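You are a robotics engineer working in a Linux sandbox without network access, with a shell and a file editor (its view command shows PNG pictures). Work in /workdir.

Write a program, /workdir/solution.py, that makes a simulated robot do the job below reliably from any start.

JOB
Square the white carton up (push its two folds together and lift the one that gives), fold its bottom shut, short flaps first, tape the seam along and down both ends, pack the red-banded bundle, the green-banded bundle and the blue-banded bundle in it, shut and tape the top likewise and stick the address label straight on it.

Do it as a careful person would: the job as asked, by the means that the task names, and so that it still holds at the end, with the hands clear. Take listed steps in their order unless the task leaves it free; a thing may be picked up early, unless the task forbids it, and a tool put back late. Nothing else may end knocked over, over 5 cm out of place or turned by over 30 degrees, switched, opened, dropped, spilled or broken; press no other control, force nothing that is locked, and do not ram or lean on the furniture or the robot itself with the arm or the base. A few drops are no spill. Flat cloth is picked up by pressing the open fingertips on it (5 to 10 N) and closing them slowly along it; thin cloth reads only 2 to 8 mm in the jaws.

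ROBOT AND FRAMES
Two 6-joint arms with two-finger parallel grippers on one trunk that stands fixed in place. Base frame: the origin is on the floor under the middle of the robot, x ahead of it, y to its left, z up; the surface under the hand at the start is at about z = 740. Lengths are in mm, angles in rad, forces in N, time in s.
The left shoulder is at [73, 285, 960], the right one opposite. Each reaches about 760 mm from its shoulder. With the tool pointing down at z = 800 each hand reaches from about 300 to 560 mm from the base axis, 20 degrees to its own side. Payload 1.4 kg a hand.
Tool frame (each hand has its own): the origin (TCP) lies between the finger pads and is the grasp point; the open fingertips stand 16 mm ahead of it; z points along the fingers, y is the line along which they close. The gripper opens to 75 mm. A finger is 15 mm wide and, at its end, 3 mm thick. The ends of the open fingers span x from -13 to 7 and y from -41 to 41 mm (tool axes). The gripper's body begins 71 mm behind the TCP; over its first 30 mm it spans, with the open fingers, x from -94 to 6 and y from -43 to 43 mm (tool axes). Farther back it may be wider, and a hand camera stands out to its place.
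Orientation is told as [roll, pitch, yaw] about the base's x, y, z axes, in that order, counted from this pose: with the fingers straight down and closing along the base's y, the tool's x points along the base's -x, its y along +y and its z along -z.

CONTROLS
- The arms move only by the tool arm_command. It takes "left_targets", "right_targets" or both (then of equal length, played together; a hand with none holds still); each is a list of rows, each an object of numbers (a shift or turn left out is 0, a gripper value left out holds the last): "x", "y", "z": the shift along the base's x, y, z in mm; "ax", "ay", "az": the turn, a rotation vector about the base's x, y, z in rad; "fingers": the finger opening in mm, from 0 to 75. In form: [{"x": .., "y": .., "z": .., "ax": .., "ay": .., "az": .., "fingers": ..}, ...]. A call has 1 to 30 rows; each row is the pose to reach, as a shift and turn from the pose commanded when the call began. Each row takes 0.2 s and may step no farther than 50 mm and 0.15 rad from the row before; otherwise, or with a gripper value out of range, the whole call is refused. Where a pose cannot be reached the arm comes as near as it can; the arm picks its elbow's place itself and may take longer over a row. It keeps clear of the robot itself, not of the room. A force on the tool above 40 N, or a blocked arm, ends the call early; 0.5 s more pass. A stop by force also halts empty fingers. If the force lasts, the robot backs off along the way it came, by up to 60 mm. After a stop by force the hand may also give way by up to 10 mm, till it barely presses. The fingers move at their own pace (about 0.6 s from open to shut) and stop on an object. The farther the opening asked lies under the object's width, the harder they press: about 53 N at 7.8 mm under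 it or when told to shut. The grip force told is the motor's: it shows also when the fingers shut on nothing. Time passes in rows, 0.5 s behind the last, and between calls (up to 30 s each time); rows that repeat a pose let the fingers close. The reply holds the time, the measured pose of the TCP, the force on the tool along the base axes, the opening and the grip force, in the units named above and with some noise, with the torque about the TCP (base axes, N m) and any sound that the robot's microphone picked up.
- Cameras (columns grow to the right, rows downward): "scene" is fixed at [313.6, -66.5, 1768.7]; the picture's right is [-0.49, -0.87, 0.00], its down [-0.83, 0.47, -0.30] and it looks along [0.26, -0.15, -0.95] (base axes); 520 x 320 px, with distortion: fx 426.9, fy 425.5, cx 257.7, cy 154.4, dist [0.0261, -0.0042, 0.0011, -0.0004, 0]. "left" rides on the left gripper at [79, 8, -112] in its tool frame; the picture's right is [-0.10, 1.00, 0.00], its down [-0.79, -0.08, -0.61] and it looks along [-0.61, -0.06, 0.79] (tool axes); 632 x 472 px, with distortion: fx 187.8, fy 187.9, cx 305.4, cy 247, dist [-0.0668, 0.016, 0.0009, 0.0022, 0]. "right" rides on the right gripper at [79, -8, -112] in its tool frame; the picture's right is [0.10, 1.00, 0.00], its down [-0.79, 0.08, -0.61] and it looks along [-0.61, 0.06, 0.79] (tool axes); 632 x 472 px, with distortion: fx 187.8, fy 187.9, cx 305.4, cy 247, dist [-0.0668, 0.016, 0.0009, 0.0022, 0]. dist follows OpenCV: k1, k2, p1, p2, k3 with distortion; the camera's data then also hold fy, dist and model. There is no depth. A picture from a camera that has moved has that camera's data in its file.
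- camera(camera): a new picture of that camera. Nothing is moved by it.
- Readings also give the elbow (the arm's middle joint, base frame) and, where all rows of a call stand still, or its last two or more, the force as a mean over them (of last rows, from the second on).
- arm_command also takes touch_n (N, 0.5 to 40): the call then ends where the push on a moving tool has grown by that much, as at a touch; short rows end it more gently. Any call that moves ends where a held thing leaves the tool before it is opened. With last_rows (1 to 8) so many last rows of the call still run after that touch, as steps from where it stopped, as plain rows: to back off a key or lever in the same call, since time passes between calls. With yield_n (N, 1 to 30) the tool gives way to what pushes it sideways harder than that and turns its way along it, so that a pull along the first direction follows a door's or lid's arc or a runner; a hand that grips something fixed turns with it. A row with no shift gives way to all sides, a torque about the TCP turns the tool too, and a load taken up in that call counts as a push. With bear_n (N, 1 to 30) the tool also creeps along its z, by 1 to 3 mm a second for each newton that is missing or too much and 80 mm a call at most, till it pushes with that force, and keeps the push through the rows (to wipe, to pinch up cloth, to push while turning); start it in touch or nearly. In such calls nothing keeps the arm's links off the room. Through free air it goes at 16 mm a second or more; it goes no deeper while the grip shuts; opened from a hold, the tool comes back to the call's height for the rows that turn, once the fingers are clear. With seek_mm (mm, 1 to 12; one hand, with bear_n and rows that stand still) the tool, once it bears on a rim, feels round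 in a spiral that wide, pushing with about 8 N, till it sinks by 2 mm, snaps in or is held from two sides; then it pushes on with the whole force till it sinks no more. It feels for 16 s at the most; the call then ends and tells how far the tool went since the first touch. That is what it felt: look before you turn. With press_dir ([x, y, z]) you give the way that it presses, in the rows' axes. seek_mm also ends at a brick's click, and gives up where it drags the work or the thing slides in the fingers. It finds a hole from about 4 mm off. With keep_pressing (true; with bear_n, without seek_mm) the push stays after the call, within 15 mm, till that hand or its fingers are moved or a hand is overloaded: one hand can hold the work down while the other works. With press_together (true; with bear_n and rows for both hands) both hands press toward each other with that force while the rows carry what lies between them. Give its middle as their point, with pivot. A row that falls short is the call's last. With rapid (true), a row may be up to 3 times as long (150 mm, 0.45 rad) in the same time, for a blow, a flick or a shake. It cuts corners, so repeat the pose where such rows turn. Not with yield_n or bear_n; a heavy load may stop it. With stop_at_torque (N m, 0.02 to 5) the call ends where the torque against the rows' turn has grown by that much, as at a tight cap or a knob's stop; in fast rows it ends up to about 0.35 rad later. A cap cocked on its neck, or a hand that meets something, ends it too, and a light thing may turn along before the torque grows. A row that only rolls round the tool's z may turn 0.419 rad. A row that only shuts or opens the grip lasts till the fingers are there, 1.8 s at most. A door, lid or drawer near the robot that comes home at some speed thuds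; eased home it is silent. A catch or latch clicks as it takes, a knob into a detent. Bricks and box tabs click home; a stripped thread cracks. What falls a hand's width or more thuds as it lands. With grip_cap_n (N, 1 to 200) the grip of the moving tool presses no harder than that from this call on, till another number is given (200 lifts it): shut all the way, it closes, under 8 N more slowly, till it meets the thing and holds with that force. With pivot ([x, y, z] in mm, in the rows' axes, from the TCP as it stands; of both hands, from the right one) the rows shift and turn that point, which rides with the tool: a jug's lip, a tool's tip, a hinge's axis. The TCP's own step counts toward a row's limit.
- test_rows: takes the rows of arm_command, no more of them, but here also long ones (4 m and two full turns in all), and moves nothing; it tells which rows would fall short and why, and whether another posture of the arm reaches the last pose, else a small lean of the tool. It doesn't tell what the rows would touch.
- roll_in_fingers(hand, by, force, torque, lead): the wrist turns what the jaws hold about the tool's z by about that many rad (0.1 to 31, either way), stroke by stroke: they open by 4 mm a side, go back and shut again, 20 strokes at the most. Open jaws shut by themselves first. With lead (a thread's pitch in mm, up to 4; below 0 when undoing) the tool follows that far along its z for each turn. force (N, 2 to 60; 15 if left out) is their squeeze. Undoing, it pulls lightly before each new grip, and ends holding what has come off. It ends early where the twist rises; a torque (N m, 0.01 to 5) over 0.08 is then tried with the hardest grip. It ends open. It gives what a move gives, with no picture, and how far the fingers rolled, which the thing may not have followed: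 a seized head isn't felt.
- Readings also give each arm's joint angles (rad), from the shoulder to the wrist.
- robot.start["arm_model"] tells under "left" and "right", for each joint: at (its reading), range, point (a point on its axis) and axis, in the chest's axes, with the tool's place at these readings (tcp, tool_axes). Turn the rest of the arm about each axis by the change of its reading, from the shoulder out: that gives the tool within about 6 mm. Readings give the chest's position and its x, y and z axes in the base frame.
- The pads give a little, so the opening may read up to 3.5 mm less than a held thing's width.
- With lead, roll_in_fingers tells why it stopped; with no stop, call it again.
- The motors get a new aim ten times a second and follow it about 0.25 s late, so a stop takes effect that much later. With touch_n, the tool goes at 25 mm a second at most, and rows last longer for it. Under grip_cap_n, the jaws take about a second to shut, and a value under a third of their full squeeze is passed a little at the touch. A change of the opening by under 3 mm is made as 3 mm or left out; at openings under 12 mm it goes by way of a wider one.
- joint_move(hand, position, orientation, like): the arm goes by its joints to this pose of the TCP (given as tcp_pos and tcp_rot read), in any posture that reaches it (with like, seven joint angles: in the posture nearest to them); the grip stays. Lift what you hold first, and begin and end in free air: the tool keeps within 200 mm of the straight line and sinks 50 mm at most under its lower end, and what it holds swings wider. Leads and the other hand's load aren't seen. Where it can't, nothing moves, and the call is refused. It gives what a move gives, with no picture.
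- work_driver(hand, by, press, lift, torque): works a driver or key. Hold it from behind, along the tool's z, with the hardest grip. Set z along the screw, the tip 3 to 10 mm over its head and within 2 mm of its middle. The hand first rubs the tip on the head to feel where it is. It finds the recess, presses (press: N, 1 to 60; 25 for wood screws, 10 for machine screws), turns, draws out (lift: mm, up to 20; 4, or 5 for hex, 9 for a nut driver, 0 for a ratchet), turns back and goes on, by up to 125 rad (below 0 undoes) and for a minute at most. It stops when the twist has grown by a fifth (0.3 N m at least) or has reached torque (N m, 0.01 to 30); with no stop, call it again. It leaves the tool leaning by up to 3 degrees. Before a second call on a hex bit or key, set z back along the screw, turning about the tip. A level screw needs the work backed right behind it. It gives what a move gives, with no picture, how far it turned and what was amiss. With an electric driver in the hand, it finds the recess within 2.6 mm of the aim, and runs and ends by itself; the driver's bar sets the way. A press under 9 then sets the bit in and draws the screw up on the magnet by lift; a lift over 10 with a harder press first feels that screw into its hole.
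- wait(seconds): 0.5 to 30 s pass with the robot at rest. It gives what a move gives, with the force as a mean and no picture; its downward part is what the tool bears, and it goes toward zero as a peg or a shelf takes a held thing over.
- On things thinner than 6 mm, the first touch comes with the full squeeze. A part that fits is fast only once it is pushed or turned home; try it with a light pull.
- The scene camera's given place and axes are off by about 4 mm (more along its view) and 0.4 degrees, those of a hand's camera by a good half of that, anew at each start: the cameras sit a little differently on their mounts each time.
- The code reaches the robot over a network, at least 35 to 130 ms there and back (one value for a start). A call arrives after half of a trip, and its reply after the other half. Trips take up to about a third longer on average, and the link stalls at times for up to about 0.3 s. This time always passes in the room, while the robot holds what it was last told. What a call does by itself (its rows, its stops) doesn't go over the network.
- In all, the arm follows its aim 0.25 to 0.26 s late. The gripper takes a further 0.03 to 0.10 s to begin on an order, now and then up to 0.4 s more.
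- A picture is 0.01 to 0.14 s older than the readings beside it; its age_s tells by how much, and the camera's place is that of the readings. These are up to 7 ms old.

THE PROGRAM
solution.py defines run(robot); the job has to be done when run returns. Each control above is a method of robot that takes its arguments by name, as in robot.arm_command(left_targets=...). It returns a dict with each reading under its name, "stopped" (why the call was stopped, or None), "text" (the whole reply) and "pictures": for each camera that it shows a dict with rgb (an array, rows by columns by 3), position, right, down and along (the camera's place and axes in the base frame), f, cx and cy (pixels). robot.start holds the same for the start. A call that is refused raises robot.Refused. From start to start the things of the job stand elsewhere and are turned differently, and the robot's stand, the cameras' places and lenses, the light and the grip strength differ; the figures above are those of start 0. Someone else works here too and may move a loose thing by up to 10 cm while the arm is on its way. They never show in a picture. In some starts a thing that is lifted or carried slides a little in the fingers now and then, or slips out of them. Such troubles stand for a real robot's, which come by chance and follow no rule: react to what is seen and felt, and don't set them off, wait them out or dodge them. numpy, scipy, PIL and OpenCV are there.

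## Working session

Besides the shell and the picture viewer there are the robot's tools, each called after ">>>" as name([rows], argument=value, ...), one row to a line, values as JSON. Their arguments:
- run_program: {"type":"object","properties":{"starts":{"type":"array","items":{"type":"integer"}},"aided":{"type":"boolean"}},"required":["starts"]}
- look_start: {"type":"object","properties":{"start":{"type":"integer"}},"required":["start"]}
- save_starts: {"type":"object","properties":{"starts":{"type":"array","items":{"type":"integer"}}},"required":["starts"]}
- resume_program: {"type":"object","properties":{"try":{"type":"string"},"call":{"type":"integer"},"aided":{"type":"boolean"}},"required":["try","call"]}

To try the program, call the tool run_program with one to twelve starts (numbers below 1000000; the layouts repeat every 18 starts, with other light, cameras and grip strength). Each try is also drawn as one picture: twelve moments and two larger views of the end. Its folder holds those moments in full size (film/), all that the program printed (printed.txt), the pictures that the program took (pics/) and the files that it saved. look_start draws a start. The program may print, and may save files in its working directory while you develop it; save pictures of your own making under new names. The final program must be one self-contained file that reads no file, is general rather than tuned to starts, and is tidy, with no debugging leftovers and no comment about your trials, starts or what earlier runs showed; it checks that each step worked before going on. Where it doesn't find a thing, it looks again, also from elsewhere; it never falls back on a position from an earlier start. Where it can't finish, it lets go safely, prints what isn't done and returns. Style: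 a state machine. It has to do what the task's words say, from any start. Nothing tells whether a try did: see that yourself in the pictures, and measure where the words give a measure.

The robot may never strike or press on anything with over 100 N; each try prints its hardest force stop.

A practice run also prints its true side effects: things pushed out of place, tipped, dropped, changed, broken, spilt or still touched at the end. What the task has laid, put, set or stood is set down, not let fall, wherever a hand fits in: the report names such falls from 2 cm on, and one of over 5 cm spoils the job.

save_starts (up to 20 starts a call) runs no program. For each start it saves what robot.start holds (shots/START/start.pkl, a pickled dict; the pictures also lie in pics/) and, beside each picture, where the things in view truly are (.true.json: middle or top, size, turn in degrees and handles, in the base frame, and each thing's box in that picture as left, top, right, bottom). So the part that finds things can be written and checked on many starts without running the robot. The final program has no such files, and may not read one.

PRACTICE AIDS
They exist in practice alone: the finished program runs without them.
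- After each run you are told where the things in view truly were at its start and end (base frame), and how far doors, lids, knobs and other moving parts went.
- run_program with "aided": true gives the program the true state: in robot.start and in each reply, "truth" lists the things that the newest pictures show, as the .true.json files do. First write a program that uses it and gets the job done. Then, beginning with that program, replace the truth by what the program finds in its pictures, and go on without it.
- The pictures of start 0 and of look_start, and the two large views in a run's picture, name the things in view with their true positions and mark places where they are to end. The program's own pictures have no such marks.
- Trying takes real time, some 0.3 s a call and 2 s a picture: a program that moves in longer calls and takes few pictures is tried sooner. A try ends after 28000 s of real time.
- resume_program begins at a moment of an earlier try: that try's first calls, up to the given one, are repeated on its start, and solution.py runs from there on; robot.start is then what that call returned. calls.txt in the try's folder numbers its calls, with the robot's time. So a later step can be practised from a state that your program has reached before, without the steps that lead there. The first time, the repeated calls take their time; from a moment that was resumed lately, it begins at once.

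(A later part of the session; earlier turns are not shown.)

```bash
cd /workdir && cat src/f_job.py src/j_stand.py
```

```text
# ---------------------------------------------------------------- the robot at its job

class Job(Body):
    """The robot, with what it knows of the things of its job."""

    def __init__(self, robot):
        super().__init__(robot)
        self.table = self.flat = self.carton = self.gun = self.gun_home = None
        self.label = self.label_hold = self.label_place = self.taken = None
        self.bundles, self.packed, self.seams, self.visits = {}, [], 0, Counter()

    def note_bundle(self, colour, pose):
        self.bundles[colour], self.things['bundle ' + colour] = pose, bundle_block(pose)

    def note_gun(self, pose):
        self.gun = pose
        self.things |= gun_blocks(pose)

    def note_label(self, pose):
        self.label = pose
        self.things |= {'label sheet': block(pose, (-38, -57, -2), (38, 57, 2)),
                        'feeder head': block(pose, (-28, -25, -40), (28, 85, 0)),
                        'feeder foot': block(pose, (-60, -25, -75), (60, 85, -40))}

    def note_flat(self, pose):
        self.forget('carton')
        self.flat, self.carton, self.things['carton'] = pose, None, block(pose, (-185, -127, 0), (185, 127, 12))

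    def note_carton(self, carton):
        self.carton = carton
        self.things |= carton.blocks()

    def forget(self, name):
        self.things = {other: thing for other, thing in self.things.items() if not other.startswith(name)}

    def take(self, arm, name, grip, balls, weight):
        """Notes that a thing is no longer where it lay, but in a hand."""
        self.forget(name)
        self.taken = name
        arm.hold(grip, balls, weight)

    def table_room(self, points, ignore, overhang=10):
        """How far sets of points keep from the things on the table and, less strictly, from its edges."""
        least = np.minimum((self.table.local(points)[..., :2] + [0, overhang]).min(-1), SHELF.distance(points))
        for name, thing in self.things.items():
            if not name.startswith(ignore):
                least = np.minimum(least, thing.distance(points))
        return least.min(-1)

    def rest(self, arm):
        """Draws an arm back over its own base."""
        pose = arm.tool([0.25 if arm is self.left else -0.55, -0.25, 1.45, 1.35, math.pi / 2, 0])
        if max(np.multiply(arm.aim.pose.gap(pose), (1, 100))) > 25:
            self.travel(arm, pose)

    def make_way(self, arm, postures):
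        """Draws an arm back, clear of some postures that the other is about to take."""
        q = grid(np.arange(-0.9, 0.31, 0.15), (-0.25, -0.5), (1.45, 1.75), [1.35], [math.pi / 2], [0])
        room = np.minimum(self.clearance(arm, q, other_q=postures), 45)
        self.travel(arm, arm.tool(q[(room - 5 * norm(q - arm.q)).argmax()]))

    def shot(self, arm):
        picture = self.note(self.robot.camera(camera=arm.name))['pictures'][arm.name]
        arm.mount = mount_of(arm, picture)
        return Shot(self, arm, picture)

    def see_hold(self, arm, outline, hold, balls, doubt):
        """Sees how a thing lies in the hand."""
        arm.hold(hold, weight=arm.weight[0])
        seen = locate_held(self.shot(arm), outline, hold, doubt)
        arm.hold(seen, balls, arm.weight[0])
        self.trace('hold', seen.p, turn_of(seen.R @ hold.R.T) / DEG)
        return seen

    def in_view(self, arm, poses, points):
        """The part of some points that a hand's camera would see, for an array of tool poses."""
        cameras = poses @ arm.mount
        eyes = cameras.p[:, None]
        rays, length = unit(points - eyes), norm(points - eyes)
        local = rays @ cameras.R
        seen = (np.abs(local[..., :2]) < [1.45, 1.15] * local[..., 2:]).all(-1)
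        for one in self.arms:
            centres, radii = one.balls(one.reach(poses)[0] if one is arm else one.q)
            apart = norm(centres - eyes)[:, None]
            behind = rays @ np.swapaxes(centres - eyes, -1, -2) > np.sqrt(np.abs(apart ** 2 - (radii + 6) ** 2))
            seen &= ~(behind & (apart > radii + 26) & (apart < length[..., None] + radii)).any(-1)
        for thing in (SHELF, *self.things.values()):
            seen &= ~thing.hides(eyes, points)
        return seen.mean(-1)

    def viewpoints(self, arm, points, distances, slant=0.55, side=Z, count=6000):
        """Free tool poses that look at some points from a range of distances and from one side, up to a cosine.

        Gives them with their fitness and the part of the points in view.
        """
        turns = Rotation.from_quat(self.random.normal(size=(count, 4))).as_matrix()
        sights = (turns @ unit([-0.15, 0, 1] + self.random.normal(0, (0.1, 0.25, 0), (count, 3)))[..., None])[..., 0]
        eyes = points.mean(0) - self.random.uniform(*distances, (count, 1)) * sights
        poses = Pose(eyes - turns @ arm.mount.p, turns)
        poses = poses[(-sights @ side > slant) & (arm.reach(poses)[1] > 0.1)]
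        fitness = self.rate(arm, poses)
        if not (fitness > 0.6).any():
            raise Failed(f'the {arm.name} arm finds no place to look from')
        return poses[fitness > 0.6], fitness[fitness > 0.6], self.in_view(arm, poses[fitness > 0.6], points)

    def look_from(self, arm, points, distances=(200, 330), slant=0.6, afresh=False, side=Z):
        """Takes a picture of some points from a good place, near to where the arm is or (afresh) unlike it."""
        poses, fitness, part = self.viewpoints(arm, points, distances, slant, side)
        effort = np.abs(arm.reach(poses)[0] - arm.q).max(-1)
        self.travel(arm, poses[(part + 0.3 * fitness - (-0.1 if afresh else 0.12) * effort).argmax()])
        return self.shot(arm)

    def nearer_arm(self, point):
        return self.left if point[1] > 0 else self.right


# ---------------------------------------------------------------- standing the carton up

def carton_corners(carton):
    return np.vstack([carton.flap(side, end).at(grid((-half_width(side), half_width(side)), (0, FLAP), [0]))
                      for side, end in carton.angles])


def sight_carton(job, shot, reach, loose=(), rise=0.01, guesses=({},)):
    """The carton as it shows in a picture, or None. Guesses hold angles of its flaps, the likeliest first."""
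    others = [thing for name, thing in job.things.items() if not name.startswith(('carton', 'wall'))]
    fits = [locate_carton(shot, job.carton.folded(angles), reach, dict(loose), rise, others) for angles in guesses]
    found, part = max(fits, key=lambda one: one[1] + 0.08 * (one is fits[0]))
    if part < 0.38:
        return None
    job.note_carton(found.at(found.pose + (job.carton.pose.p - found.pose.p) * Z))
    return found


def find_carton(job, loose=(), guesses=({},)):
    """Looks for the carton from one place above it after another, till two pictures agree."""
    seen, reach = {}, 45
    for number in range(6):
        corners = carton_corners(job.carton)
        corners = corners[corners[:, 2] > corners[:, 2].max() - 85]
        shot = job.look_from(job.right, corners, (210, 340), 0.65, number > 0)
        found = sight_carton(job, shot, reach, loose, guesses=guesses)
        for earlier, other in seen.items() if found else ():
            if norm(carton_corners(found) - carton_corners(other)).max() < 14:
                both = (fit_carton([earlier, shot], one, loose) for one in (found, other))
                job.note_carton(max(both, key=lambda one: one[1])[0])
                return job.carton
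        seen, reach = (seen | {shot: found}, 45) if found else (seen, 130)
    raise Failed('the carton is not to be seen')


def glance(job, arm):
    """The carton as an arm sees it from where it stands, so that the arm's errors there drop out."""
    return sight_carton(job, job.shot(arm), 30, rise=4) or job.carton


def hover(job, arm, pose, fingers, eye=None):
    """Brings a hand to a pose that is given by a function of the carton, and gives the carton as seen then."""
    job.travel(arm, pose(job.carton), fingers)
    carton = glance(job, eye or arm)
    job.move(arm, pose(carton))
    job.settle(arm, 1.5)
    return carton


def hand_room(carton, poses, opening, ignore=()):
    """How far the hand keeps from the carton at each of the tool poses."""
    balls = hand_balls(opening)
    centres = poses.at(balls[:, :3])
    return np.min([(part.distance(centres) - balls[:, 3]).min(-1) for name, part in carton.blocks().items()
                   if not name.startswith(ignore)], 0)


def pinches(carton, end):
    """Tool poses, in the carton's frame, that take one of the flaps at one of its ends by the free edge."""
    turns = np.concatenate([about(Z, span(72, 8) * DEG) @ axes(-Y, y=s * Z) for s in (1, -1)])
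    return join(*(carton.at(Pose()).flap(side, end) @ placed([x, FLAP - 10, BOARD / 2], turns, [-3, 0, 4])
                  for side in SIDES for x in span(half_width(side) - 21, 18)))


def plan_carry(job, carton, end, goals, worth):
    """The score, the arm, the pinch at one end and the goal that serve best to carry the carton."""
    grips, options = pinches(carton, end), []
    room = np.minimum(hand_room(carton.at(Pose()), grips, 24) / 10, 1 - 0.2 * (np.abs(grips.p[:, 0]) > 95))
    grips, room = grips[room > 0.25], room[room > 0.25]
    for arm in job.arms:
        ease = dict(opening=24, touching=True, ignore=('arm', 'carton'))
        first = np.min([room] + [job.rate(arm, carton.pose @ grips @ Pose(-back * Z), **ease) for back in (0, 40)], 0)
        among = np.argsort(-first)[:120]
        ends = goals[:, None] @ grips[among]
        last = np.minimum(np.minimum(arm.reach(ends)[1], arm.reach(ends + 40 * Z)[1]) / 0.25, 1)
        score = np.minimum(last, first[among])
        score = np.where(score > 0.25, score + 0.2 * (last + first[among]) + worth[:, None], -9)
        i, j = np.unravel_index(np.argsort(-score, axis=None)[:80], score.shape)
        score = np.where(job.rate(arm, ends[i, j], **ease) > 0.4, score[i, j], -9)
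        options.append((score.max(), arm, grips[among[j[score.argmax()]]], goals[i[score.argmax()]]))
    return max(options, key=lambda option: option[0])


def carry_carton(job, arm, grip, goal):
    """Takes the carton by a flap and stands it at a goal."""
    back = Pose(-40 * Z)
    job.rest(job.other(arm))
    pose = hover(job, arm, lambda seen: seen.pose @ grip @ back, 30).pose @ grip
    job.move(arm, pose, speed=50)
    job.settle(arm, 2.5, 1)
    job.trace('at the flap')
    if not 1 < job.grip(arm, 0) < 5:
        job.move(arm, pose @ back, 30)
        raise Failed("the carton's flap was not gripped")
    job.take(arm, 'carton', grip, job.carton.at(Pose()).balls(), 0.9)
    job.shift(arm, 30 * Z, speed=60)
    job.trace('lifted')
    set_carton_down(job, arm, goal)


def set_carton_down(job, arm, goal):
    pose = goal @ arm.grasp
    job.travel(arm, pose + 30 * Z, pace=0.7)
    job.settle(arm, 3, 1)
    job.trace('carried')
    job.move(arm, pose, speed=40)
    job.move(arm, pose, push=-1.5 * Z, speed=40)
    job.trace('down')
    job.grip(arm, 30)
    job.note_carton(job.carton.at(goal).righted())
    job.move(arm, pose @ Pose(-40 * Z), speed=60)
    job.trace('let go')


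def plan_swivel(job, goal):
    """The score of turning the lying carton clockwise to a goal, and the poses of both tools.

    One hand pushes on the edge of its near upper flap, the other on the far one.
    """
    own, options = job.carton.at(Pose()), []
    path = stack([job.carton.pose.toward(goal, part) for part in np.linspace(0, 1, 5)])
    room = job.table_room(path[1:].at(own.balls()[:, :3]), ('carton',), 140).min()
    slants = grid(span(20, 10), span(40, 10), (0, 180))
    turns = about(X, slants[:, 0] * DEG) @ about(Y, slants[:, 1] * DEG) @ about(Z, slants[:, 2] * DEG) @ READ_UPRIGHT
    for arm, end in ((job.left, BOTTOM), (job.right, TOP)):
        flap = own.flap('front', end)
        pushes = flap @ placed([-70 * arm.side * flap.R[0, 0], FLAP + 9, 0], turns, -6 * Z)
        away = Pose(flap.R @ [0, 15, 0]) @ pushes
        poses = join(path[:1, None] @ away + 45 * Z, path[:1, None] @ away, path[:, None] @ pushes,
                     path[-1:, None] @ away, path[-1:, None] @ away + 45 * Z)
        score = job.rate(arm, poses, opening=0, ignore=('arm', 'carton')).min(0) - np.abs(slants) @ [0.008, 0.004, 0]
        options.append([(score[k], poses[:, k], arm.balls(arm.reach(poses[::2, k])[0], 0)) for k in np.argsort(-score)[:12]])
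    pairs = []
    for (first, left, (ours, radii)), (second, right, (theirs, _)) in product(*options):
        between = min(apart((one, radii), (other, radii)) for one, other in zip(ours, theirs))
        pairs.append((min(first, second, room / 25, 0.2 + between / 30), {job.left: left, job.right: right}))
    return max(pairs, key=lambda pair: pair[0])


def swivel(job, goal, tools):
    job.rest(job.right)
    for arm in job.arms:
        job.travel(arm, tools[arm][0], 0)
    job.follow({arm: [Step(pose) for pose in tools[arm][1:]] for arm in job.arms}, 60)
    job.note_carton(job.carton.at(goal))
    job.trace('swivelled')


def stand_up(job):
    """Stands the carton on its top flaps; first it is turned, if no hand gets at a bottom flap."""
    job.rest(job.left)
    carton = find_carton(job)
    if abs(carton.skew) > 25 * DEG:
        raise Failed('the carton has not stayed open')
    changes = grid(span(60, 30), span(60, 30), np.arange(-48, 100, 12))
    goals = slid(work_place(job, ON_FLAPS), changes)
    room = job.table_room(goals.at(grid((-113, 0, 113), (-78, 0, 78), [-120])), ('carton',), 35)
    worth = np.tile(np.minimum(room / 15, 1) - np.abs(changes) @ [0.001, 0.001, 0.002] - 1, 2)
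    goals = join(*(goals @ Pose(R=about(axis, math.pi)) for axis in (X, Y)))
    score, *plan = plan_carry(job, carton, BOTTOM, goals, worth)
    options = []
    for angle, drift in grid((25, 35, 45, 55), (-1, -0.6, 0, 0.5, 1)) if score < 0.8 else ():
        goal = slid(carton.pose, (0, 0, -angle)) + about(Z, -angle / 2 * DEG) @ carton.pose.R[:, 2] * angle * drift
        ease, tools = plan_swivel(job, goal)
        if ease > 0.2:
            later = plan_carry(job, carton.at(slid(goal, (-12, 0, 6))), BOTTOM, goals, worth)[0]
            options.append((min(later, 0.4 + ease) - angle / 200, goal, tools))
    best = max(options, key=lambda option: option[0], default=(-9,))
    job.trace('stand', round(score, 2), round(best[0], 2))
    if max(score, best[0]) < -1:
        raise Failed('the carton cannot be stood up')
    if best[0] > score + 0.2:
        swivel(job, *best[1:])
        return stand_up
    carry_carton(job, *plan)
    return line_up


def line_up(job):
    """Sets the standing carton where both hands can work at its top."""
    job.rest(job.left)
    carton = find_carton(job)
    work = work_place(job, carton.pose.p[2])
    here, there = work_scores(job, stack([carton.pose, work]))
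    job.trace('line up', round(here, 2), round(there, 2), work.p, round(yaw_of(work) / DEG))
    if here > min(0.5, 0.7 * there) or np.max(np.divide(carton.pose.gap(work), (11, 4 * DEG))) < 1:
        return pack if carton.taped and len(job.packed) < len(BANDS) else fold_short
    if carton.closing:
        score, *plan = plan_slide(job, work)
    else:
        score, *plan = plan_carry(job, carton, TOP, stack([work, slid(work, (0, 0, 180))]), np.zeros(2))
    if score < 0:
        raise Failed('the carton cannot be set in place')
    (carry_between if carton.closing else carry_carton)(job, *plan)
    return line_up
```

```bash
cd /workdir && sed -n 330,353p src/a_core.py && sed -n 1,56p src/b_body.py && cat src/d_carton.py src/k_shut.py
```

```text
        q = q - self.errors[:6] * DEG
        return q, np.minimum(room, np.minimum(q - LOW, HIGH - q).min(-1))

    def attainable(self, pose, point=TIP):
        """A pose, tilted about a point of the tool as little as it takes to be within reach."""
        if self.reach(pose)[1] > -0.015:
            return pose
        poses = placed(pose.at(point), TILTS @ pose.R, point)
        fit = self.reach(poses)[1] > 0
        if not fit.any():
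            raise Failed(f'the {self.name} arm cannot reach {np.round(pose.p)}')
        return poses[fit.argmax()]

    def balls(self, q, opening=None, load=None, as_read=False):
        """Centres and radii of balls that fill the arm and its load, for readings q."""
        errors = self.errors * (not as_read)
        tool, places, ways = self.chain(np.asarray(q) + errors[:6] * DEG)
        hand = np.vstack([hand_balls(self.fingers if opening is None else opening),
                          self.load if load is None else load])
        links = [places[..., a, :] * (1 - t) + places[..., a + 1, :] * t
                 for a, t in ((1, 0.45), (1, 0.7), (1, 1), (2, 0.25), (2, 0.5), (2, 0.75), (3, 0.6))]
        links += [places[..., a, :] + self.side * far * ways[..., a, :] for a, far in ((3, 22), (3, -22), (4, 48), (4, 70))]
        centres = np.concatenate([np.stack(links, -2), tool.at(hand[:, :3])], -2) + errors[6:9]
        return centres, np.r_[LINK_RADII, hand[:, 3]]


# ---------------------------------------------------------------- moving

SHELF_TOP = 856.0
SHELF = block(Pose(), (-130, -432, 815), (163, 432, SHELF_TOP))
FEET = [block(Pose(), (10, y - 45, SHELF_TOP), (125, y + 45, 930)) for y in (-300, 300)]
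MAST = block(Pose(), (-125, -62, SHELF_TOP), (-16, 62, 1800))
ROW_MM, ROW_RAD = 46.0, 0.135
MOST_GIVE = 101.0       # an arm whose command lies much farther off counts as blocked
NO_LOAD = np.zeros((0, 4))
NEAR_TIP = np.clip(20 + 0.3 * hand_balls(0)[:, 2], 0, None)     # room that the fingers need not keep at work


def all_turns(directions=200, rolls=12):
    """Orientations spread evenly over all that there are."""
    k = np.arange(directions) + 0.5
    up, around = 1 - 2 * k / directions, k * math.pi * (3 - math.sqrt(5))
    ring = np.sqrt(1 - up ** 2)
    frames = np.array([axes(z, x=X) for z in np.column_stack([ring * np.cos(around), ring * np.sin(around), up])])
    return (frames[:, None] @ about(Z, np.arange(rolls) * 2 * math.pi / rolls)).reshape(-1, 3, 3)


TURNS = all_turns()


def padded(radii):
    """The radii of an arm's balls with the room that the robot keeps between its arms' links."""
    return radii + np.where(radii >= 35, 24, np.where(radii >= 19, 14, 4))


def apart(balls, others):
    """The room between an arm's balls, for each of its postures, and the other's in any of theirs."""
    (centres, radii), spots = balls, others[0].reshape(-1, 3)
    squares = (centres ** 2).sum(-1)[..., None] + (spots ** 2).sum(-1) - 2 * centres @ spots.T
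    gaps = np.sqrt(np.maximum(squares, 0)) - np.resize(padded(others[1]), len(spots)) - padded(radii)[:, None]
    return gaps.min((-1, -2))


class Step:
    """Where the tool is to be, the force that it is to exert at a point of it, and the opening."""

    def __init__(self, pose, push=None, fingers=None, point=TIP):
        self.pose, self.push, self.fingers, self.point = pose, push, fingers, point


def lag(arm):
    """How far the working point of a tool stands off its aim."""
    return arm.true_pose().at(arm.aim.point) - arm.aim.pose.at(arm.aim.point)


class Body:
    """Both arms, moved in terms of where the tools truly are."""

    def __init__(self, robot):
        self.robot = robot


# ---------------------------------------------------------------- the carton

HALF = np.array([110.0, 75.0, 50.5])    # inner half sizes; x along the seam, z toward the top flaps
BOARD, FLAP = 3.0, 77.0
SIDES = {'left': -X, 'right': X, 'front': -Y, 'back': Y}
SHORT, LONG = ('left', 'right'), ('front', 'back')
TOP, BOTTOM = 1, -1
ON_FLAPS, ON_BOTTOM = TABLE + HALF[2] + FLAP, TABLE + HALF[2] + BOARD    # the height of its middle as it stands


def half_width(side):
    return HALF[1] if side in SHORT else HALF[0]


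def cut_edges(width):
    """The three cut edges of both faces of a flap, and the far side of the brown strip on its free edge."""
    rows = []
    for z, face in ((BOARD, Z), (0, -Z)):
        rows += edge((-width, FLAP, z), (width, FLAP, z), Y, face, spacing=7)
        rows += edge((-width, FLAP, z), (width, FLAP, z), -face, Y, face, spacing=10)
        for s in (1, -1):
            rows += edge((s * width, 0, z), (s * width, FLAP, z), s * X, face, spacing=7)
    return Outline(whiteness, rows)


CUT_EDGES = {side: cut_edges(half_width(side) - 2.4) for side in SIDES}
CREASES = {(side, s): Outline(whiteness, edge((-half_width(side), s, BOARD), (half_width(side), s, BOARD), s * Y,
                                              spacing=7)) for side in SIDES for s in (1, -1)}
CORNERS = {(side, s): Outline(whiteness, edge((s * (half_width(side) + 1), -48, BOARD),
                                              (s * (half_width(side) + 1), 48, BOARD), s * X, spacing=7))
           for side in SIDES for s in (1, -1)}


class Carton:
    """The opened carton: its pose, how far it is out of square, and how far each flap is folded in."""

    def __init__(self, pose, skew=0.0, angles=None):
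        self.pose, self.skew = pose, skew
        self.angles = {(side, end): 0.0 for side in SIDES for end in (TOP, BOTTOM)} | (angles or {})

    @property
    def taped(self):
        return self.angles['front', BOTTOM] > 1

    @property
    def closing(self):
        """Whether a long flap at the top has been folded over the short ones."""
        return max(self.angles[side, TOP] for side in LONG) > 20 * DEG

    @property
    def lid(self):
        """The frame in the middle of the opening at its top, under the long flaps when they are shut."""
        return self.pose @ Pose(HALF[2] * Z)

    def at(self, pose):
        return Carton(pose, self.skew, self.angles)

    def folded(self, angles):
        return Carton(self.pose, self.skew, self.angles | angles)

    def righted(self):
        """The standing carton with its sides and ends renamed, so that its top is up and its left is to the left."""
        carton = self
        for axis, wrong in ((X, self.pose.R[2, 2] < 0), (Z, self.pose.R[1, 0] > 0)):
            if wrong:
                R = about(axis, math.pi)
                names = {side: max(SIDES, key=lambda other: SIDES[other] @ R @ SIDES[side]) for side in SIDES}
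                angles = {(names[side], end * round(R[2, 2])): angle for (side, end), angle in carton.angles.items()}
                carton = Carton(carton.pose @ Pose(R=R), carton.skew * R[2, 2], angles)
        return carton

    def wall(self, side, end=TOP):
        """The frame in the middle of a wall's inner face: y toward one end, z outward."""
        n, leaning = SIDES[side], about(Z, self.skew) @ SIDES[side]
        middle, out = (n * HALF[0], leaning) if side in SHORT else (leaning * HALF[1], n)
        return self.pose @ Pose(middle, axes(out, y=end * Z))

    def flap(self, side, end, angle=None):
        """The frame in the middle of a flap's crease: y toward its free edge, z out of its outer face."""
        angle = self.angles[side, end] if angle is None else angle
        return self.wall(side, end) @ Pose([0, 46.5 if side in SHORT else 50.5, 0], about(X, -angle))

    def blocks(self):
        parts = {}
        for side in SIDES:
            width = half_width(side)
            parts[f'carton {side} wall'] = block(self.wall(side), (-width, -50.5, 0), (width, 50.5, BOARD))
            for end in (TOP, BOTTOM):
                parts[f'carton {side} flap {end}'] = block(self.flap(side, end), (3 - width, 0, 0),
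                                                           (width - 3, FLAP, BOARD))
        return parts

    def balls(self):
        spots = [part.pose.at(grid(span(part.half[0] - 4, 40), span(part.half[1] - 4, 40), [0]))
                 for part in self.blocks().values()]
        return np.insert(np.vstack(spots), 3, 5, 1)

    def outline(self, without=()):
        """The edges at which the white board may stand out from what lies behind it."""
        walls, parts = {side: self.wall(side) for side in SIDES}, []
        for side, wall in walls.items():
            for s in (1, -1):
                neighbour = max(walls.values(), key=lambda other: s * other.R[:, 2] @ wall.R[:, 0])
                parts.append(CORNERS[side, s].at(wall).beside(neighbour.R[:, 2]))
            for end in (end for end in (TOP, BOTTOM) if (side, end) not in without):
                flap, cut = self.flap(side, end), CUT_EDGES[side]
                shut = sum(self.angles[other, end] > 85 * DEG for other in LONG)
                if shut and (side in SHORT or end == BOTTOM):
                    cut = cut[:0]
                elif shut == 2:
                    cut = cut[cut.points[:, 1] < FLAP - 1]
                parts += [cut.at(flap), CREASES[side, -1].at(flap).beside(wall.R[:, 2]),
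                          CREASES[side, 1].at(self.flap(side, end, 0)).beside(flap.R[:, 2])]
        return Outline(whiteness, np.vstack([part.rows for part in parts]))


def flap_angle(shot, carton, side, angles):
    """The one of some angles at which the edges of a top flap show best; the nearer to its last, the better."""
    walls, edges = [part for name, part in carton.blocks().items() if f'{side} flap {TOP}' not in name], CUT_EDGES[side]
    flaps = carton.flap(side, TOP, angles)
    inner, outer = (shot.colour_at(whiteness, flaps.at(edges.points + gap * edges.out), walls) for gap in (-2.5, 2.5))
    shown = edges.faces(flaps.inverse().at(shot.camera().p))
    scores = np.nansum(np.clip(inner - outer, -0.4, 0.7) * shown, -1)
    return angles[(scores - 3 * np.abs(angles - carton.angles[side, TOP])).argmax()]


def fit_carton(shots, carton, loose, rise=0.01, blocks=()):
    def model(x):
        angles = {(side, TOP): carton.angles[side, TOP] + change * DEG for side, change in zip(SIDES, x[5:])}
        return Carton(slid(carton.pose, x[:3]) + x[3] * Z, carton.skew + x[4] * DEG, carton.angles | angles)

    spread = [8, 8, 3, rise, 0.01 if carton.taped else 1.5]
    spread += [4 if side in loose else 0.7 if carton.angles[side, TOP] < 85 * DEG else 0.01 for side in SIDES]
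    x, doubt, part = fit(shots, lambda x: model(x).outline(), spread, (*carton.blocks().values(), *blocks), (5, 3, 2, 2))
    return model(x), part * (doubt[:3].max() < 1.5 + rise / 3)


def locate_carton(shot, carton, reach, loose, rise=0.01, blocks=()):
    """Seeks the carton near where it was; loose gives the range of angles of those top flaps that have moved.

    Gives the carton and how much of it was found, 0 if too little.
    """
    found = []
    for skew in carton.skew + span(0 if max(carton.angles.values()) > 0.5 or reach < 35 else 12, 4) * DEG:
        firm = Carton(Pose(), skew, carton.angles).outline([(side, TOP) for side in loose])
        points, eye = carton.pose.at(firm.points), shot.camera().p
        firm = firm[~np.any([part.hides(eye, points) for part in (*carton.blocks().values(), *blocks)], 0)]
        pose = search([shot], firm, carton.pose, reach, reach / 4, min(reach / 3, 10), 12 / reach ** 2)
        guess = Carton(pose, skew, carton.angles)
        found.append(fit_carton([shot], guess, loose, rise, blocks))
        for side, ends in loose.items():
            guess = guess.folded({(side, TOP): flap_angle(shot, guess, side, np.arange(*ends, 1.5) * DEG)})
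            if abs(guess.angles[side, TOP] - carton.angles[side, TOP]) > 3 * DEG:
                found.append(fit_carton([shot], guess, loose, rise, blocks))
    return max(found, key=lambda one: one[1])


# ---------------------------------------------------------------- folding the flaps shut

HEEL_TIP, HEEL_WAY = np.array([-12.0, 0, 15]), unit([81.0, 0, 80])      # the ridge behind the shut fingers
SPRUNG = 47 * DEG                                                       # where a flap rests that has been shut
SHUT = {(side, TOP): math.pi / 2 for side in SIDES}
LID_GUESSES = [SHUT | {(side, TOP): SPRUNG for side in sides} for sides in ((), ('front',), ('back',), SIDES)]
PADDLE = np.array([-40, 65.0, -58])                                     # on the broad back of an open finger
SHORT_STROKE = [(12, 17, 35, 7.5), (25, 15, 35, 8), (40, 12, 35, 7.5), (55, 8, 35, 7), (70, 2, 30, 6.5),
                (85, -6, 25, 6.5), (96, -14, 20, 7), (104, -21, 18, 7),
                (104, -21, 18, 7)]                                      # the flap's angle, the heel's slope and overlap, the force
LONG_STROKE = [(12, 12, 9.5), (25, 10, 10.5), (37, 8, 11), (50, 6, 11.5), (60, 4, 10.5), (72, 2, 9.5), (83, 0, 9),
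               (90, 0, 10)]                                             # the flap's angle, the paddle's roll, the force


def heel_step(spot, way, slope, back, push, yaw=0, roll=0):
    """The heel on a spot, some way back from the fingertips, which point along a way and rise by a slope."""
    ahead = about(Z, yaw * DEG) @ way * math.cos(slope * DEG) + Z * math.sin(slope * DEG)
    R = axes(ahead, x=Z) @ about(Z, roll * DEG) @ axes(HEEL_WAY, x=X).T
    point = HEEL_TIP - back * HEEL_WAY - Y * np.sign(R[2, 1]) * (3 + 0.22 * back) * min(1, abs(roll) / 15)
    return Step(placed(spot, R, point), push, 0, point)


def short_stroke(carton, side, yaw=0, roll=0, shift=0):
    """The heel bears on the free edge of a short flap, and slides it in and down from where it stands."""
    way, now = -carton.wall(side).R[:, 2], carton.angles[side, TOP] / DEG
    stages = [stage for stage in SHORT_STROKE if stage[0] > now + 8]
    stages = [(now, stages[0][1], 35, force) for force in (3, 6.5)] + stages
    return [heel_step(carton.flap(side, TOP, angle * DEG).at([shift, FLAP, BOARD]) - 8 * Z * (angle < 90), way, slope,
                      back, force * (0.15 * way * (angle < 80) - Z), yaw, roll) for angle, slope, back, force in stages]


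def long_step(carton, side, angle, roll, force):
    """The left paddle bears on the left end of a long flap's free edge."""
    along, inward = carton.pose.R[:, 0], -carton.wall(side).R[:, 2]
    R = axes(along - 0.14 * Z, y=-Z) @ about(Z, -SIDES[side][1] * roll * DEG)
    spot = carton.flap(side, TOP, angle * DEG).at([0, FLAP, BOARD]) - 90 * along
    return Step(placed(spot, R, PADDLE), force * (0.12 * inward - Z), 75, PADDLE)


def long_stroke(carton, side):
    """The paddle slides a long flap in and down from where it stands."""
    now = carton.angles[side, TOP] / DEG
    stages = [stage for stage in LONG_STROKE if stage[0] > min(now, 70) + 6]
    return [long_step(carton, side, *stage) for stage in [(now, stages[0][1], force) for force in (3, 7)] + stages]


def bridge_step(carton, height, force, back=0, aside=0):
    """The right heel across the free edges of both short flaps."""
    return heel_step(carton.lid.at([back - 3, 25 + aside, height]), -carton.pose.R[:, 0], 0, 59, -force * Z, 0, -8)


def latch_step(carton, height, force):
    """The right fingertips on the folded front flap."""
    return heel_step(carton.lid.at([65, -32, height]), -carton.pose.R[:, 0], -14, 0, -force * Z, 0, -8)


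def bear(job, arm, steps, settled=3):
    """Goes through steps that press down, harder where the tool lags behind and less hard where it runs ahead."""
    extra = 0.0
    for number, step in enumerate(steps):
        for _ in range(3):
            job.follow({arm: [Step(step.pose, step.push - extra * Z, step.fingers, step.point)]}, 60)
            if number > 2 and number % 2: job.trace(number, round(extra, 1))
            behind = lag(arm)[2] * (number >= settled)
            extra = np.clip(extra + 0.12 * behind, -1, 3.5)
            if behind < 9:
                break


def fold_short(job):
    """Breaks the creases of the short flaps, so that they stay half folded."""
    carton = job.carton
    side = next((side for side in SHORT if carton.angles[side, TOP] < 49 * DEG), None)
    if not side or carton.closing:
        return fold_long
    arm, options = job.left if side == 'left' else job.right, grid(span(30, 10), span(45, 15), span(25, 25))
    poses = stack([stack([step.pose for step in short_stroke(carton, side, *one)[1::2]]) for one in options])
    score = np.minimum(job.rate(arm, poses, opening=0, ignore=('arm', 'carton')),
                       hand_room(carton, poses, 0, ('carton ' + side,)) / 15).min(1)
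    chosen = options[(score - np.abs(options) @ [1 / 200, 1 / 300, 1 / 300]).argmax()]
    job.rest(job.other(arm))
    carton = hover(job, arm, lambda seen: short_stroke(seen, side, *chosen)[0].pose + 28 * Z, 0)
    steps = short_stroke(carton, side, *chosen)
    bear(job, arm, steps)
    job.follow({arm: [Step(steps[-4].pose), Step(steps[-5].pose + 55 * Z)]}, 80)
    job.note_carton(job.carton.folded({(side, TOP): 55 * DEG}))
    job.rest(job.left)
    find_carton(job, {side: (-6, 80)})
    return fold_short if side == 'left' else line_up


def fold_down(job, side, upto=90):
    """Brings the left hand over a long flap and folds it. Gives the steps beyond an angle, which are left out."""
    eye = job.right if side == 'front' else job.left
    steps = long_stroke(hover(job, job.left, lambda seen: long_stroke(seen, side)[0].pose + 25 * Z, 75, eye), side)
    later = sum(stage[0] > upto for stage in LONG_STROKE)
    bear(job, job.left, steps[:len(steps) - later])
    return steps[len(steps) - later:]


def holds_lid(job):
    """Whether the left hand still bears on the shut flaps."""
    return job.left.aim.push is not None and abs(lag(job.left)[2]) < 12


def fold_long(job):
    """Holds the short flaps down and folds the long ones over them; the left hand stays to keep all shut."""
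    left, right = job.arms
    if not job.carton.closing:
        carton = hover(job, right, lambda seen: bridge_step(seen, 85, 0).pose, 0)
        bear(job, right, [bridge_step(carton, *mark) for mark in ((45, 1), (30, 4, -7), (15, 7, -13), (0, 11, -15))])
        if lag(right)[2] > 10:
            raise Failed('the short flaps do not go down')
        job.note_carton(job.carton.folded({(side, TOP): 95 * DEG for side in SHORT}))
        steps = fold_down(job, 'front', 50)
        job.follow({right: [bridge_step(carton, *mark) for mark in ((8, 0, -10), (45, 0, 25, 8), (100, 0, 80, 10))]}, 80)
        bear(job, left, steps, 0)
    else:
        fold_down(job, 'front')
    job.note_carton(job.carton.folded({(side, TOP): math.pi / 2 for side in (*SHORT, 'front')}))
    carton = hover(job, right, lambda seen: latch_step(seen, 30, 0).pose, 0)
    bear(job, right, [latch_step(carton, 4, force) for force in (3, 11)])
    job.follow({left: [Step(left.true_pose()), Step(left.true_pose() + 100 * Z)]}, 100)
    fold_down(job, 'back')
    job.move(left, left.aim.pose, push=-12 * Z, point=PADDLE)
    job.follow({right: [latch_step(carton, height, 0) for height in (4, 50)]}, 80)
    job.note_carton(job.carton.folded(SHUT))
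    carton = find_carton(job, guesses=LID_GUESSES)
    job.trace('shut')
    if not holds_lid(job) or min(carton.angles[side, TOP] for side in LONG) < 80 * DEG:
        raise Failed('the long flaps are not held shut')
    return swing


def review_flaps(job):
    """Sees how the flaps stand after they had to be let go."""
    eased = {(side, TOP): min(job.carton.angles[side, TOP], 55 * DEG) for side in SIDES}
    guesses = [eased, eased | {('front', TOP): SPRUNG}, LID_GUESSES[-1], SHUT]
    find_carton(job, {} if job.carton.closing else dict.fromkeys(SHORT, (-6, 80)), guesses)
    return line_up
```

```bash
cd /workdir && cat src/l_tape.py src/m_flip.py src/w_run.py
```

```text
# ---------------------------------------------------------------- taping

ROLLER, ROLLER_RADIUS = np.array([108.0, -59, 0]), 12.5
TAPE_TRACK = [(140, -41, 85), (131, 22, 85), (25, 15, 82), (-104, 15, 18), (-133, 20, 10), (-126, -21, -10),
              (-126, -55, 0), (-126, -55, 45), (-160, -55, 40)]     # the roller's x and z, and the handle's rise


def gun_pose(x, z, rise):
    """The gun in the lid's frame, its handle leading to the left."""
    return placed([x, 0, z], about(Y, rise * DEG) @ about(X, math.pi / 2), ROLLER)


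def held_balls(grip, balls):
    return np.column_stack([grip.local(balls[:, :3]), balls[:, 3]])


def taping_scores(job, poses):
    """Scores an array of poses of the standing carton for the gun's getting round it."""
    grip = gun_grip(tilt=-3)
    track = stack([Carton(Pose()).lid @ gun_pose(*mark) @ grip for mark in TAPE_TRACK])
    score = job.rate(job.right, poses[:, None] @ track, opening=22, load=held_balls(grip, GUN_BALLS),
                     ignore=('arm', 'carton')).min(1)
    foot = poses.at(grid((-113, 0, 113), (-78, 0, 78), [0])) * [1, 1, 0] + (TABLE + 30) * Z
    crossing = (poses.p[:, 1] + 235) / 100      # farther to the right, the forearms meet as the left end is taped
    return np.min([score, job.table_room(foot, ('carton',), 45) / 25, crossing], 0)


def work_scores(job, poses):
    """Scores an array of poses of the standing carton for being packed, shut and taped there."""
    carton = Carton(Pose())
    tasks = [(job.left, [long_step(carton, side, angle, roll, 0).pose + 20 * Z * (angle == 0)
                         for side in LONG for angle, roll in ((0, 12), (90, 0))], 75),
             (job.right, [bridge_step(carton, 85, 0).pose, bridge_step(carton, 0, 0).pose,
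                          latch_step(carton, 4, 0).pose], 0)]
    if poses.p[0, 2] < ON_FLAPS - 30:
        tasks.append((job.right, [packing_path(colour)[k] @ PACK_GRIPS[colour][0] for colour in BANDS for k in (0, -1)], 60))
    scores = [job.rate(arm, poses[:, None] @ stack(keys), opening=opening, load=NO_LOAD, ignore=('arm', 'carton')).min(1)
              for arm, keys, opening in tasks]
    return np.min(scores + [taping_scores(job, poses)], 0)


def work_place(job, height):
    """The best pose for the standing carton, with room for its being set down a little off."""
    xs, ys, yaws = range(380, 521, 14), range(-224, -83, 12), range(-104, -71, 4)
    poses = slid(Pose(height * Z), grid(xs, ys, yaws))
    score = np.clip(work_scores(job, poses), -0.5, 1).reshape(len(xs), len(ys), -1)
    return poses[(uniform_filter(score, 3, mode='constant') + 0.3 * score).argmax()]


def swing(job):
    """Swings the shut carton about its left end, where the left hand holds it, if the gun would not get round it."""
    arm, carton, angles = job.right, job.carton, span(24, 2)
    pivot = Pose(carton.pose.at(-95 * X))
    swings = pivot @ Pose(R=about(Z, angles * DEG)) @ pivot.inverse()
    scores = np.minimum(taping_scores(job, swings @ carton.pose), 0.9)
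    best = (uniform_filter(scores, 3) - np.abs(angles) / 200).argmax()
    job.trace('swing', np.round(scores[::2], 1), angles[best])
    if scores[angles == 0] > min(0.5, scores[best] - 0.15):
        return take_gun
    wall = carton.wall('front' if angles[best] > 0 else 'back')
    out = wall.R[:, 2]
    poses = join(*(placed(wall.at([0, up, BOARD + 10]) + 90 * carton.pose.R[:, 0], TURNS, TIP) for up in (0, 28)))
    gaps = hand_room(carton, poses, 0)
    poses = (poses + -gaps[:, None] * out)[gaps > -6]
    ways = join(poses[None] + 20 * out, swings[[best], None] @ poses)
    score = job.rate(arm, ways, opening=0, touching=True, ignore=('carton',)).min(0) - 0.2 * poses.R[:, :, 2] @ out
    pose = poses[score.argmax()]
    job.trace(score.max(), pose.R[:, 2])
    job.travel(arm, pose + 20 * out, 0)
    job.move(arm, pose, speed=60)
    job.move(arm, swings[best] @ pose, push=-2 * out, speed=40)
    job.settle(arm, 4, 2)
    job.trace('swung')
    job.move(arm, swings[best] @ pose + 30 * out)
    job.note_carton(carton.at(swings[best] @ carton.pose))
    find_carton(job)
    return swing


def steadying_step(job, carton, steps):
    """The left fingertips press stiffly on the lid, near the seam and clear of some steps of the right arm."""
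    (left, right), turns = job.arms, TURNS[TURNS[:, 2, 2] < -0.4]
    push = -13 * Z - 3.5 * carton.pose.R[:, 0]
    poses = join(*(placed(carton.lid.at(spot), turns, TIP) for spot in grid((-15, -45, -75), span(50, 25), [BOARD])))
    poses = poses[left.reach(poses + 45 * Z)[1] > 0.03]
    poses = poses[job.rate(left, poses, opening=0, touching=True, ignore=('arm',)) > 0.4]
    q, others = left.reach(poses)[0], right.reach(stack([step.pose for step in steps]))[0]
    torque, sent = left.torques(q, push, TIP), [*others, *(job.command(right, step) for step in steps)]
    strain, aside = left.give(q, torque) / MOST_GIVE, np.abs(carton.lid.local(poses.at(TIP))[:, 1])
    ordered = q + torque / STIFFNESS / np.maximum(strain, 1)[:, None]
    room = np.minimum(job.clearance(left, q, 0, ignore=('carton',), other_q=others, touching=True),
                      apart(left.balls(ordered, 0), right.balls(sent, load=NO_LOAD)) + 4)
    best = (np.minimum(room, 12) - np.maximum(10 * strain, 40 * strain - 30) - aside / 12).argmax()
    job.trace('steady', room.max(), room[best], strain[best], carton.lid.local(poses[best].at(TIP)), poses[best].R[:, 2] @ carton.pose.R)
    return Step(poses[best], push)


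def tape(job):
    """Rolls the gun up the right end, along the seam and down the left end, and draws it off over its blade."""
    left, right = job.arms
    carton, felt = job.carton, np.zeros(3)
    along, wall, top = carton.pose.R[:, 0], HALF[0] + BOARD + ROLLER_RADIUS, BOARD + ROLLER_RADIUS

    def step(x, z, rise, sideways=0, down=0):
        """The roller's place and the handle's rise, with the pushes along the carton and down."""
        pose = carton.lid @ (gun_pose(x, z, rise) + felt) @ right.grasp
        return Step(pose, sideways * along - down * Z, point=right.grasp.local(ROLLER))

    def roll(*marks):
        job.follow({right: [step(*mark) for mark in marks]}, 45)
        job.trace(*np.round(marks[-1]))
        if norm(lag(right)) > 28:
            raise Failed('the carton gives way under the gun')
        return np.clip(lag(right) @ carton.pose.R, -12, 12)

    def postures(*marks):
        return right.reach(stack([step(*mark).pose for mark in marks]))[0]

    if not holds_lid(job):
        raise Failed('the left hand has lost its hold on the flaps')
    job.travel(right, step(165, -30, 85).pose, pace=0.7)
    check_hold(job)
    roll((140, -41, 85))
    job.settle(right)
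    job.move(left, left.aim.pose, push=2 * along - 12 * Z, point=PADDLE)
    felt[0] = roll((wall, -41, 85, -3), (wall, -41, 85, -7), (wall, -41, 85, -7))[0]
    roll((wall, -13, 85, -6.5, -1))
    job.move(left, left.aim.pose, push=-12 * Z, point=PADDLE)
    roll((127, -13, 85), (131, 22, 85, 0, -1), (104, 22, 82))
    felt[2] = roll((104, top, 82), (104, top, 82, 0, 3))[2]
    felt[2] += roll((104, top, 82, 0, 7))[2] / 2
    roll((65, top, 82, -1, 7), (25, top, 82, -1, 7))

    job.follow({left: [Step(left.aim.pose), Step(left.aim.pose + (70 * Z - 40 * along))]}, 80)
    job.make_way(left, postures((25, top, 82), (-20, top, 60), (-65, top, 38), *TAPE_TRACK[3:]))
    ahead = roll((-20, top, 60, -1, 7), (-55, top, 43, -1, 7), (-82, top, 29, -1, 7))[0]
    roll((-101 - ahead, top, 18, -1, 7))
    roll((-106, 18, 18), (-133, 20, 10), (-133, -21, -10))
    job.settle(right)

    steady = steadying_step(job, carton, [step(-wall, -21, -10, 7.5), step(-wall, -55, 0, 7.5)])
    job.travel(left, steady.pose + 25 * Z, 0, margin=10)
    job.settle(left, 1.5)
    job.follow({left: [Step(steady.pose), Step(steady.pose, -4 * Z), Step(steady.pose, -11 * Z)]}, 60)
    felt[0] += roll((-wall, -21, -10, 3))[0]
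    job.follow({left: [steady]}, 60)
    roll((-wall, -21, -10, 7.5))
    roll((-wall, -55, 0, 7.5, 1))
    roll((-wall, -55, 0))
    job.follow({left: [Step(steady.pose), Step(steady.pose + 45 * Z)]}, 80)
    job.make_way(left, postures((-wall, -55, 0), (-wall, -55, 25), *TAPE_TRACK[-2:]))
    roll((-wall, -55, 52), (-160, -55, 45), (-190, -30, 35))
    return put_gun_down


def check_tape(job):
    """Sees that the lid stays shut by itself, and that the tape runs over it and down both ends."""
    job.rest(job.left)
    carton = find_carton(job, guesses=LID_GUESSES)
    if min(carton.angles[side, TOP] for side in LONG) < 80 * DEG:
        raise Failed('the tape does not keep the flaps shut')
    for arm, side in zip(job.arms[::-1], SHORT[::-1]):
        wall, across = carton.wall(side), span(42, 6)
        rows = [wall.at(grid(across, [up], [BOARD + 1])) for up in (15, 28)]
        rows += [carton.lid.at(grid([x * SIDES[side][0]], across, [BOARD + 1])) for x in (60, 90)]
        job.rest(job.other(arm))
        shot = job.look_from(arm, np.vstack(rows), (130, 230), 0.85, side=unit(wall.R[:, 2] + Z))
        colours = shot.colour_at(warmth, np.array(rows))
        brown = colours > middle(colours[:, [0, 1, -2, -1]]) + 0.25
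        job.trace(side, brown.sum(1), np.isnan(colours).sum(1))
        if ((brown | np.isnan(colours)).sum(1) < 4).any():
            raise Failed(f'the tape does not run down the {side} end')
    job.seams = 1 + carton.taped
    return return_gun if carton.taped else turn_over


# ---------------------------------------------------------------- turning the carton over

SPREAD = 40.0


def rolling_path(carton, goal, angle):
    """The carton's poses as it is lifted, rolled about its length by an angle, and set down at a goal."""
    corners, end = carton_corners(carton.at(Pose())), goal @ Pose(R=about(X, -angle))
    parts = np.r_[0, np.linspace(0, 1, round(abs(angle) / (15 * DEG)) + 1), 1]
    poses = stack([carton.pose.toward(end, part) @ Pose(R=about(X, part * angle)) for part in parts])
    lift = np.r_[0, np.full(len(parts) - 2, 20), 0]
    return poses + (TABLE + lift - poses.at(corners)[..., 2].min(-1))[:, None] * Z


def plan_roll(job, carton, goal, angle):
    """The score of a roll, the carton's path, and the poses of both tools along it.

    The spread left fingertips bear on the left wall and turn it; the right ones serve as a pivot.
    """
    path, own, ease = rolling_path(carton, goal, angle), carton.at(Pose()), dict(ignore=('arm', 'carton'))
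    height, leans, options = own.balls()[:, 2].mean(), span(30, 7.5) * DEG, []
    for roll in np.arange(0, 360, 15) * DEG:
        turns = about(Z, roll) @ READ_UPRIGHT @ about(Y, leans)
        grips = own.wall('left') @ placed([0, height, BOARD] + 9 * np.abs(np.sin(leans))[:, None] * Z, turns, TIP - 3 * X)
        scores = job.rate(job.left, path[:, None] @ grips, opening=SPREAD, **ease) - np.abs(leans) / 3
        if scores.max(1).min() > 0:
            chosen, score = job.sequence(scores, grips.R, 2.0)
            options.append((score, path @ grips[chosen]))
    if not options:
        return -9, path, None
    score, left = max(options, key=lambda option: option[0])
    along = path.R[len(path.p) // 2, :, 0]
    turns = TURNS[TURNS[:, :, 2] @ along < -0.75]
    right = placed((path @ own.wall('right')).at([0, height, BOARD + 2])[:, None], turns, TIP)
    scores = np.minimum(job.rate(job.right, right, opening=0, **ease),
                        hand_room(own, Pose(10 * X) @ path.inverse()[:, None] @ right, 0) / 8).min(0)
    apart_from = right[[0, -1]] + 22 * path.R[[0, -1], None, :, 0]
    scores = np.minimum(scores, job.rate(job.right, apart_from, opening=0, **ease).min(0) + 0.25)
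    best = (scores - 2 * np.maximum(0.87 + turns[:, :, 2] @ along, 0)).argmax()
    room = min((thing.distance(path.at(own.balls()[:, :3])).min() for name, thing in job.things.items()
                if not name.startswith('carton')))
    return min(score, scores[best], room / 25), path, {job.left: left, job.right: right[:, best]}


def carry_between(job, path, tools, fingers=(SPREAD, SPREAD)):
    """Squeezes the carton between both hands, takes it along a path, and lets go."""
    inward = {arm: arm.side * path.R[:, :, 0] for arm in tools}
    for arm in (job.right, job.left):
        job.travel(arm, tools[arm][0] + -22 * inward[arm][0], fingers[job.arms.index(arm)])
        job.settle(arm, 2)

    def hold(stages, force, gap=0, down=0):
        job.follow({arm: [Step(tools[arm][k] + -gap * inward[arm][k], force * inward[arm][k] - down * Z)
                          for k in stages] for arm in tools}, 70 if len(stages) > 1 else 40)
        job.trace(stages[-1], force)
        return norm(job.left.true_pose().at(TIP) - job.right.true_pose().at(TIP))

    hold([0], 0, 2)
    hold([0], 3)
    for arm in tools:
        tools[arm] += np.clip(lag(arm) @ inward[arm][0], -10, 10) * inward[arm]
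    width, last = hold([0], 6.5), len(path.p) - 1
    for stage in range(1, last, 2):
        if hold([stage, min(stage + 1, last - 1)], 6.5) < width - 25:
            raise Failed('the carton has slipped from between the hands')
    hold([last], 6.5, down=1)
    hold([last], 0)
    hold([last], 0, 24)
    job.note_carton(job.carton.at(path[last]).righted())


def roll_carton(job, goal, angles):
    """Takes the carton between both hands, rolls it over about its length and sets it down near a goal."""
    plans = []
    for change in grid((0, -20, -40, -60, -85), (0, 25), [0]):
        if max((plan[0] for plan in plans), default=0) < 0.45:
            plans += [plan_roll(job, job.carton, slid(goal, change), angle) for angle in angles]
    score, path, tools = max(plans, key=lambda plan: plan[0])
    job.trace('roll', np.round([plan[0] for plan in plans], 2), goal.p, path.p[-1])
    if score < 0.05:
        raise Failed('the hands cannot turn the carton over here')
    carry_between(job, path, tools, (SPREAD, 0))


def plan_slide(job, goal):
    """The score of sliding the shut carton between both hands to a goal, its path, and the poses of both tools."""
    own, tools = job.carton.at(Pose()), {}
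    path = stack([job.carton.pose.toward(goal, part) for part in np.linspace(0, 1, 4)])
    scores = [job.table_room(path[1:].at(grid(span(113, 38), span(78, 39), (-45, 0, 50))), ('carton',), 45).min() / 20]
    leans, spins, tilts = grid(np.arange(10, 81, 14), (0, 180), span(30, 15)).T * DEG
    for arm, side in zip(job.arms, SHORT) if scores[0] > 0 else ():
        wall, out = own.wall(side), SIDES[side]
        grips = placed(wall.at([0, 8, 12]), wall.R @ about(Z, tilts) @ about(X, leans) @ axes(-Y, y=X) @ about(Z, spins), TIP)
        gaps = hand_room(own, grips, SPREAD)
        grips += -gaps[:, None] * out
        poses = join(path[:, None] @ grips, path[[0, -1], None] @ (grips + 35 * out))
        score = np.minimum(job.rate(arm, poses, opening=SPREAD, ignore=('arm', 'carton')).min(0), gaps + 2)
        best = (np.minimum(score, 0.8) - np.abs(tilts) / 3 - np.abs(leans - 0.7) / 10).argmax()
        tools[arm] = path @ grips[best]
        scores.append(score[best])
    return min(scores), path, tools


def turn_over(job):
    """Stands the carton on its taped bottom."""
    job.rest(job.left)
    roll_carton(job, work_place(job, ON_BOTTOM) @ Pose(R=about(X, math.pi)), (math.pi, -math.pi))
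    return line_up


# ---------------------------------------------------------------- the state machine

PATIENCE, MOST_VISITS = 3, 25
AFTER_FAILURE = {square_up: place_flat, fold_short: review_flaps, fold_long: review_flaps, swing: review_flaps,
                 take_gun: review_flaps, tape: check_tape, put_gun_down: check_tape, check_tape: review_flaps,
                 pack: line_up, take_label: reach_label, stick_label: review_label}     # other states are tried again


def ease_off(job, arm):
    job.move(arm, arm.true_pose())


def put_back(job, arm):
    """Lays what a hand holds where it came from."""
    if arm.held and job.taken == 'gun':
        put_gun_down(job)
    elif arm.held and job.taken == 'carton':
        set_carton_down(job, arm, job.carton.pose)
    elif arm.held:
        colour = job.taken.split()[-1]
        lay_bundle(job, arm, colour, arm.grasp, job.bundles[colour])


def set_down(job, arm):
    """Lowers what a hand still holds till it rests on what is below, and opens the fingers."""
    if arm.held:
        centres, radii = arm.balls(arm.q)
        job.shift(arm, (TABLE - (centres[:, 2] - radii).min()) * Z, touch_n=8)
        job.grip(arm, 75)
        job.shift(arm, 50 * Z)


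def let_go(job, arms):
    """Ends all pushing, lays down what is held, and draws the arms back; the higher one first."""
    arms = sorted(arms, key=lambda arm: -arm.read.p[2])
    for act in (ease_off, put_back, put_back, set_down, Job.rest, Job.rest):
        for arm in arms:
            with suppress(Exception):
                act(job, arm)


def report(job):
    steps = {'squaring the carton up': job.carton, 'shutting and taping its bottom': job.seams > 0,
             **{f'packing the {colour}-banded bundle': colour in job.packed for colour in BANDS},
             'shutting and taping its top': job.seams > 1, 'sticking the label on': job.label_place}
    undone = [name for name, done in steps.items() if not done]
    print('Not done: ' + ', '.join(undone) if undone else 'The carton is packed, taped and labelled.')


def enter(job, state):
    return state(job)


def recover(job, state):
    """Lets go as far as is needed after a state has failed, and gives the state in which that can be made good."""
    if state is take_gun and holds_lid(job):
        let_go(job, [job.right])
        return take_gun
    if not job.label_hold:
        let_go(job, job.arms)
    return AFTER_FAILURE.get(state, state)


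def work(job, state):
    """Each state does one step, checks it, and gives the next."""
    failures = Counter()
    while state and job.visits[state] < MOST_VISITS:
        job.visits[state] += 1
        try:
            failures[state], state = 0, enter(job, state)
        except Exception as reason:
            print(f'{state.__name__}: {reason}')
            failures[state] += 1
            if failures[state] <= PATIENCE:
                state = recover(job, state)
            elif state is return_gun:
                let_go(job, job.arms)
                state = reach_label
            else:
                break
    let_go(job, job.arms)
    report(job)


def run(robot):
    work(Job(robot), survey)
```

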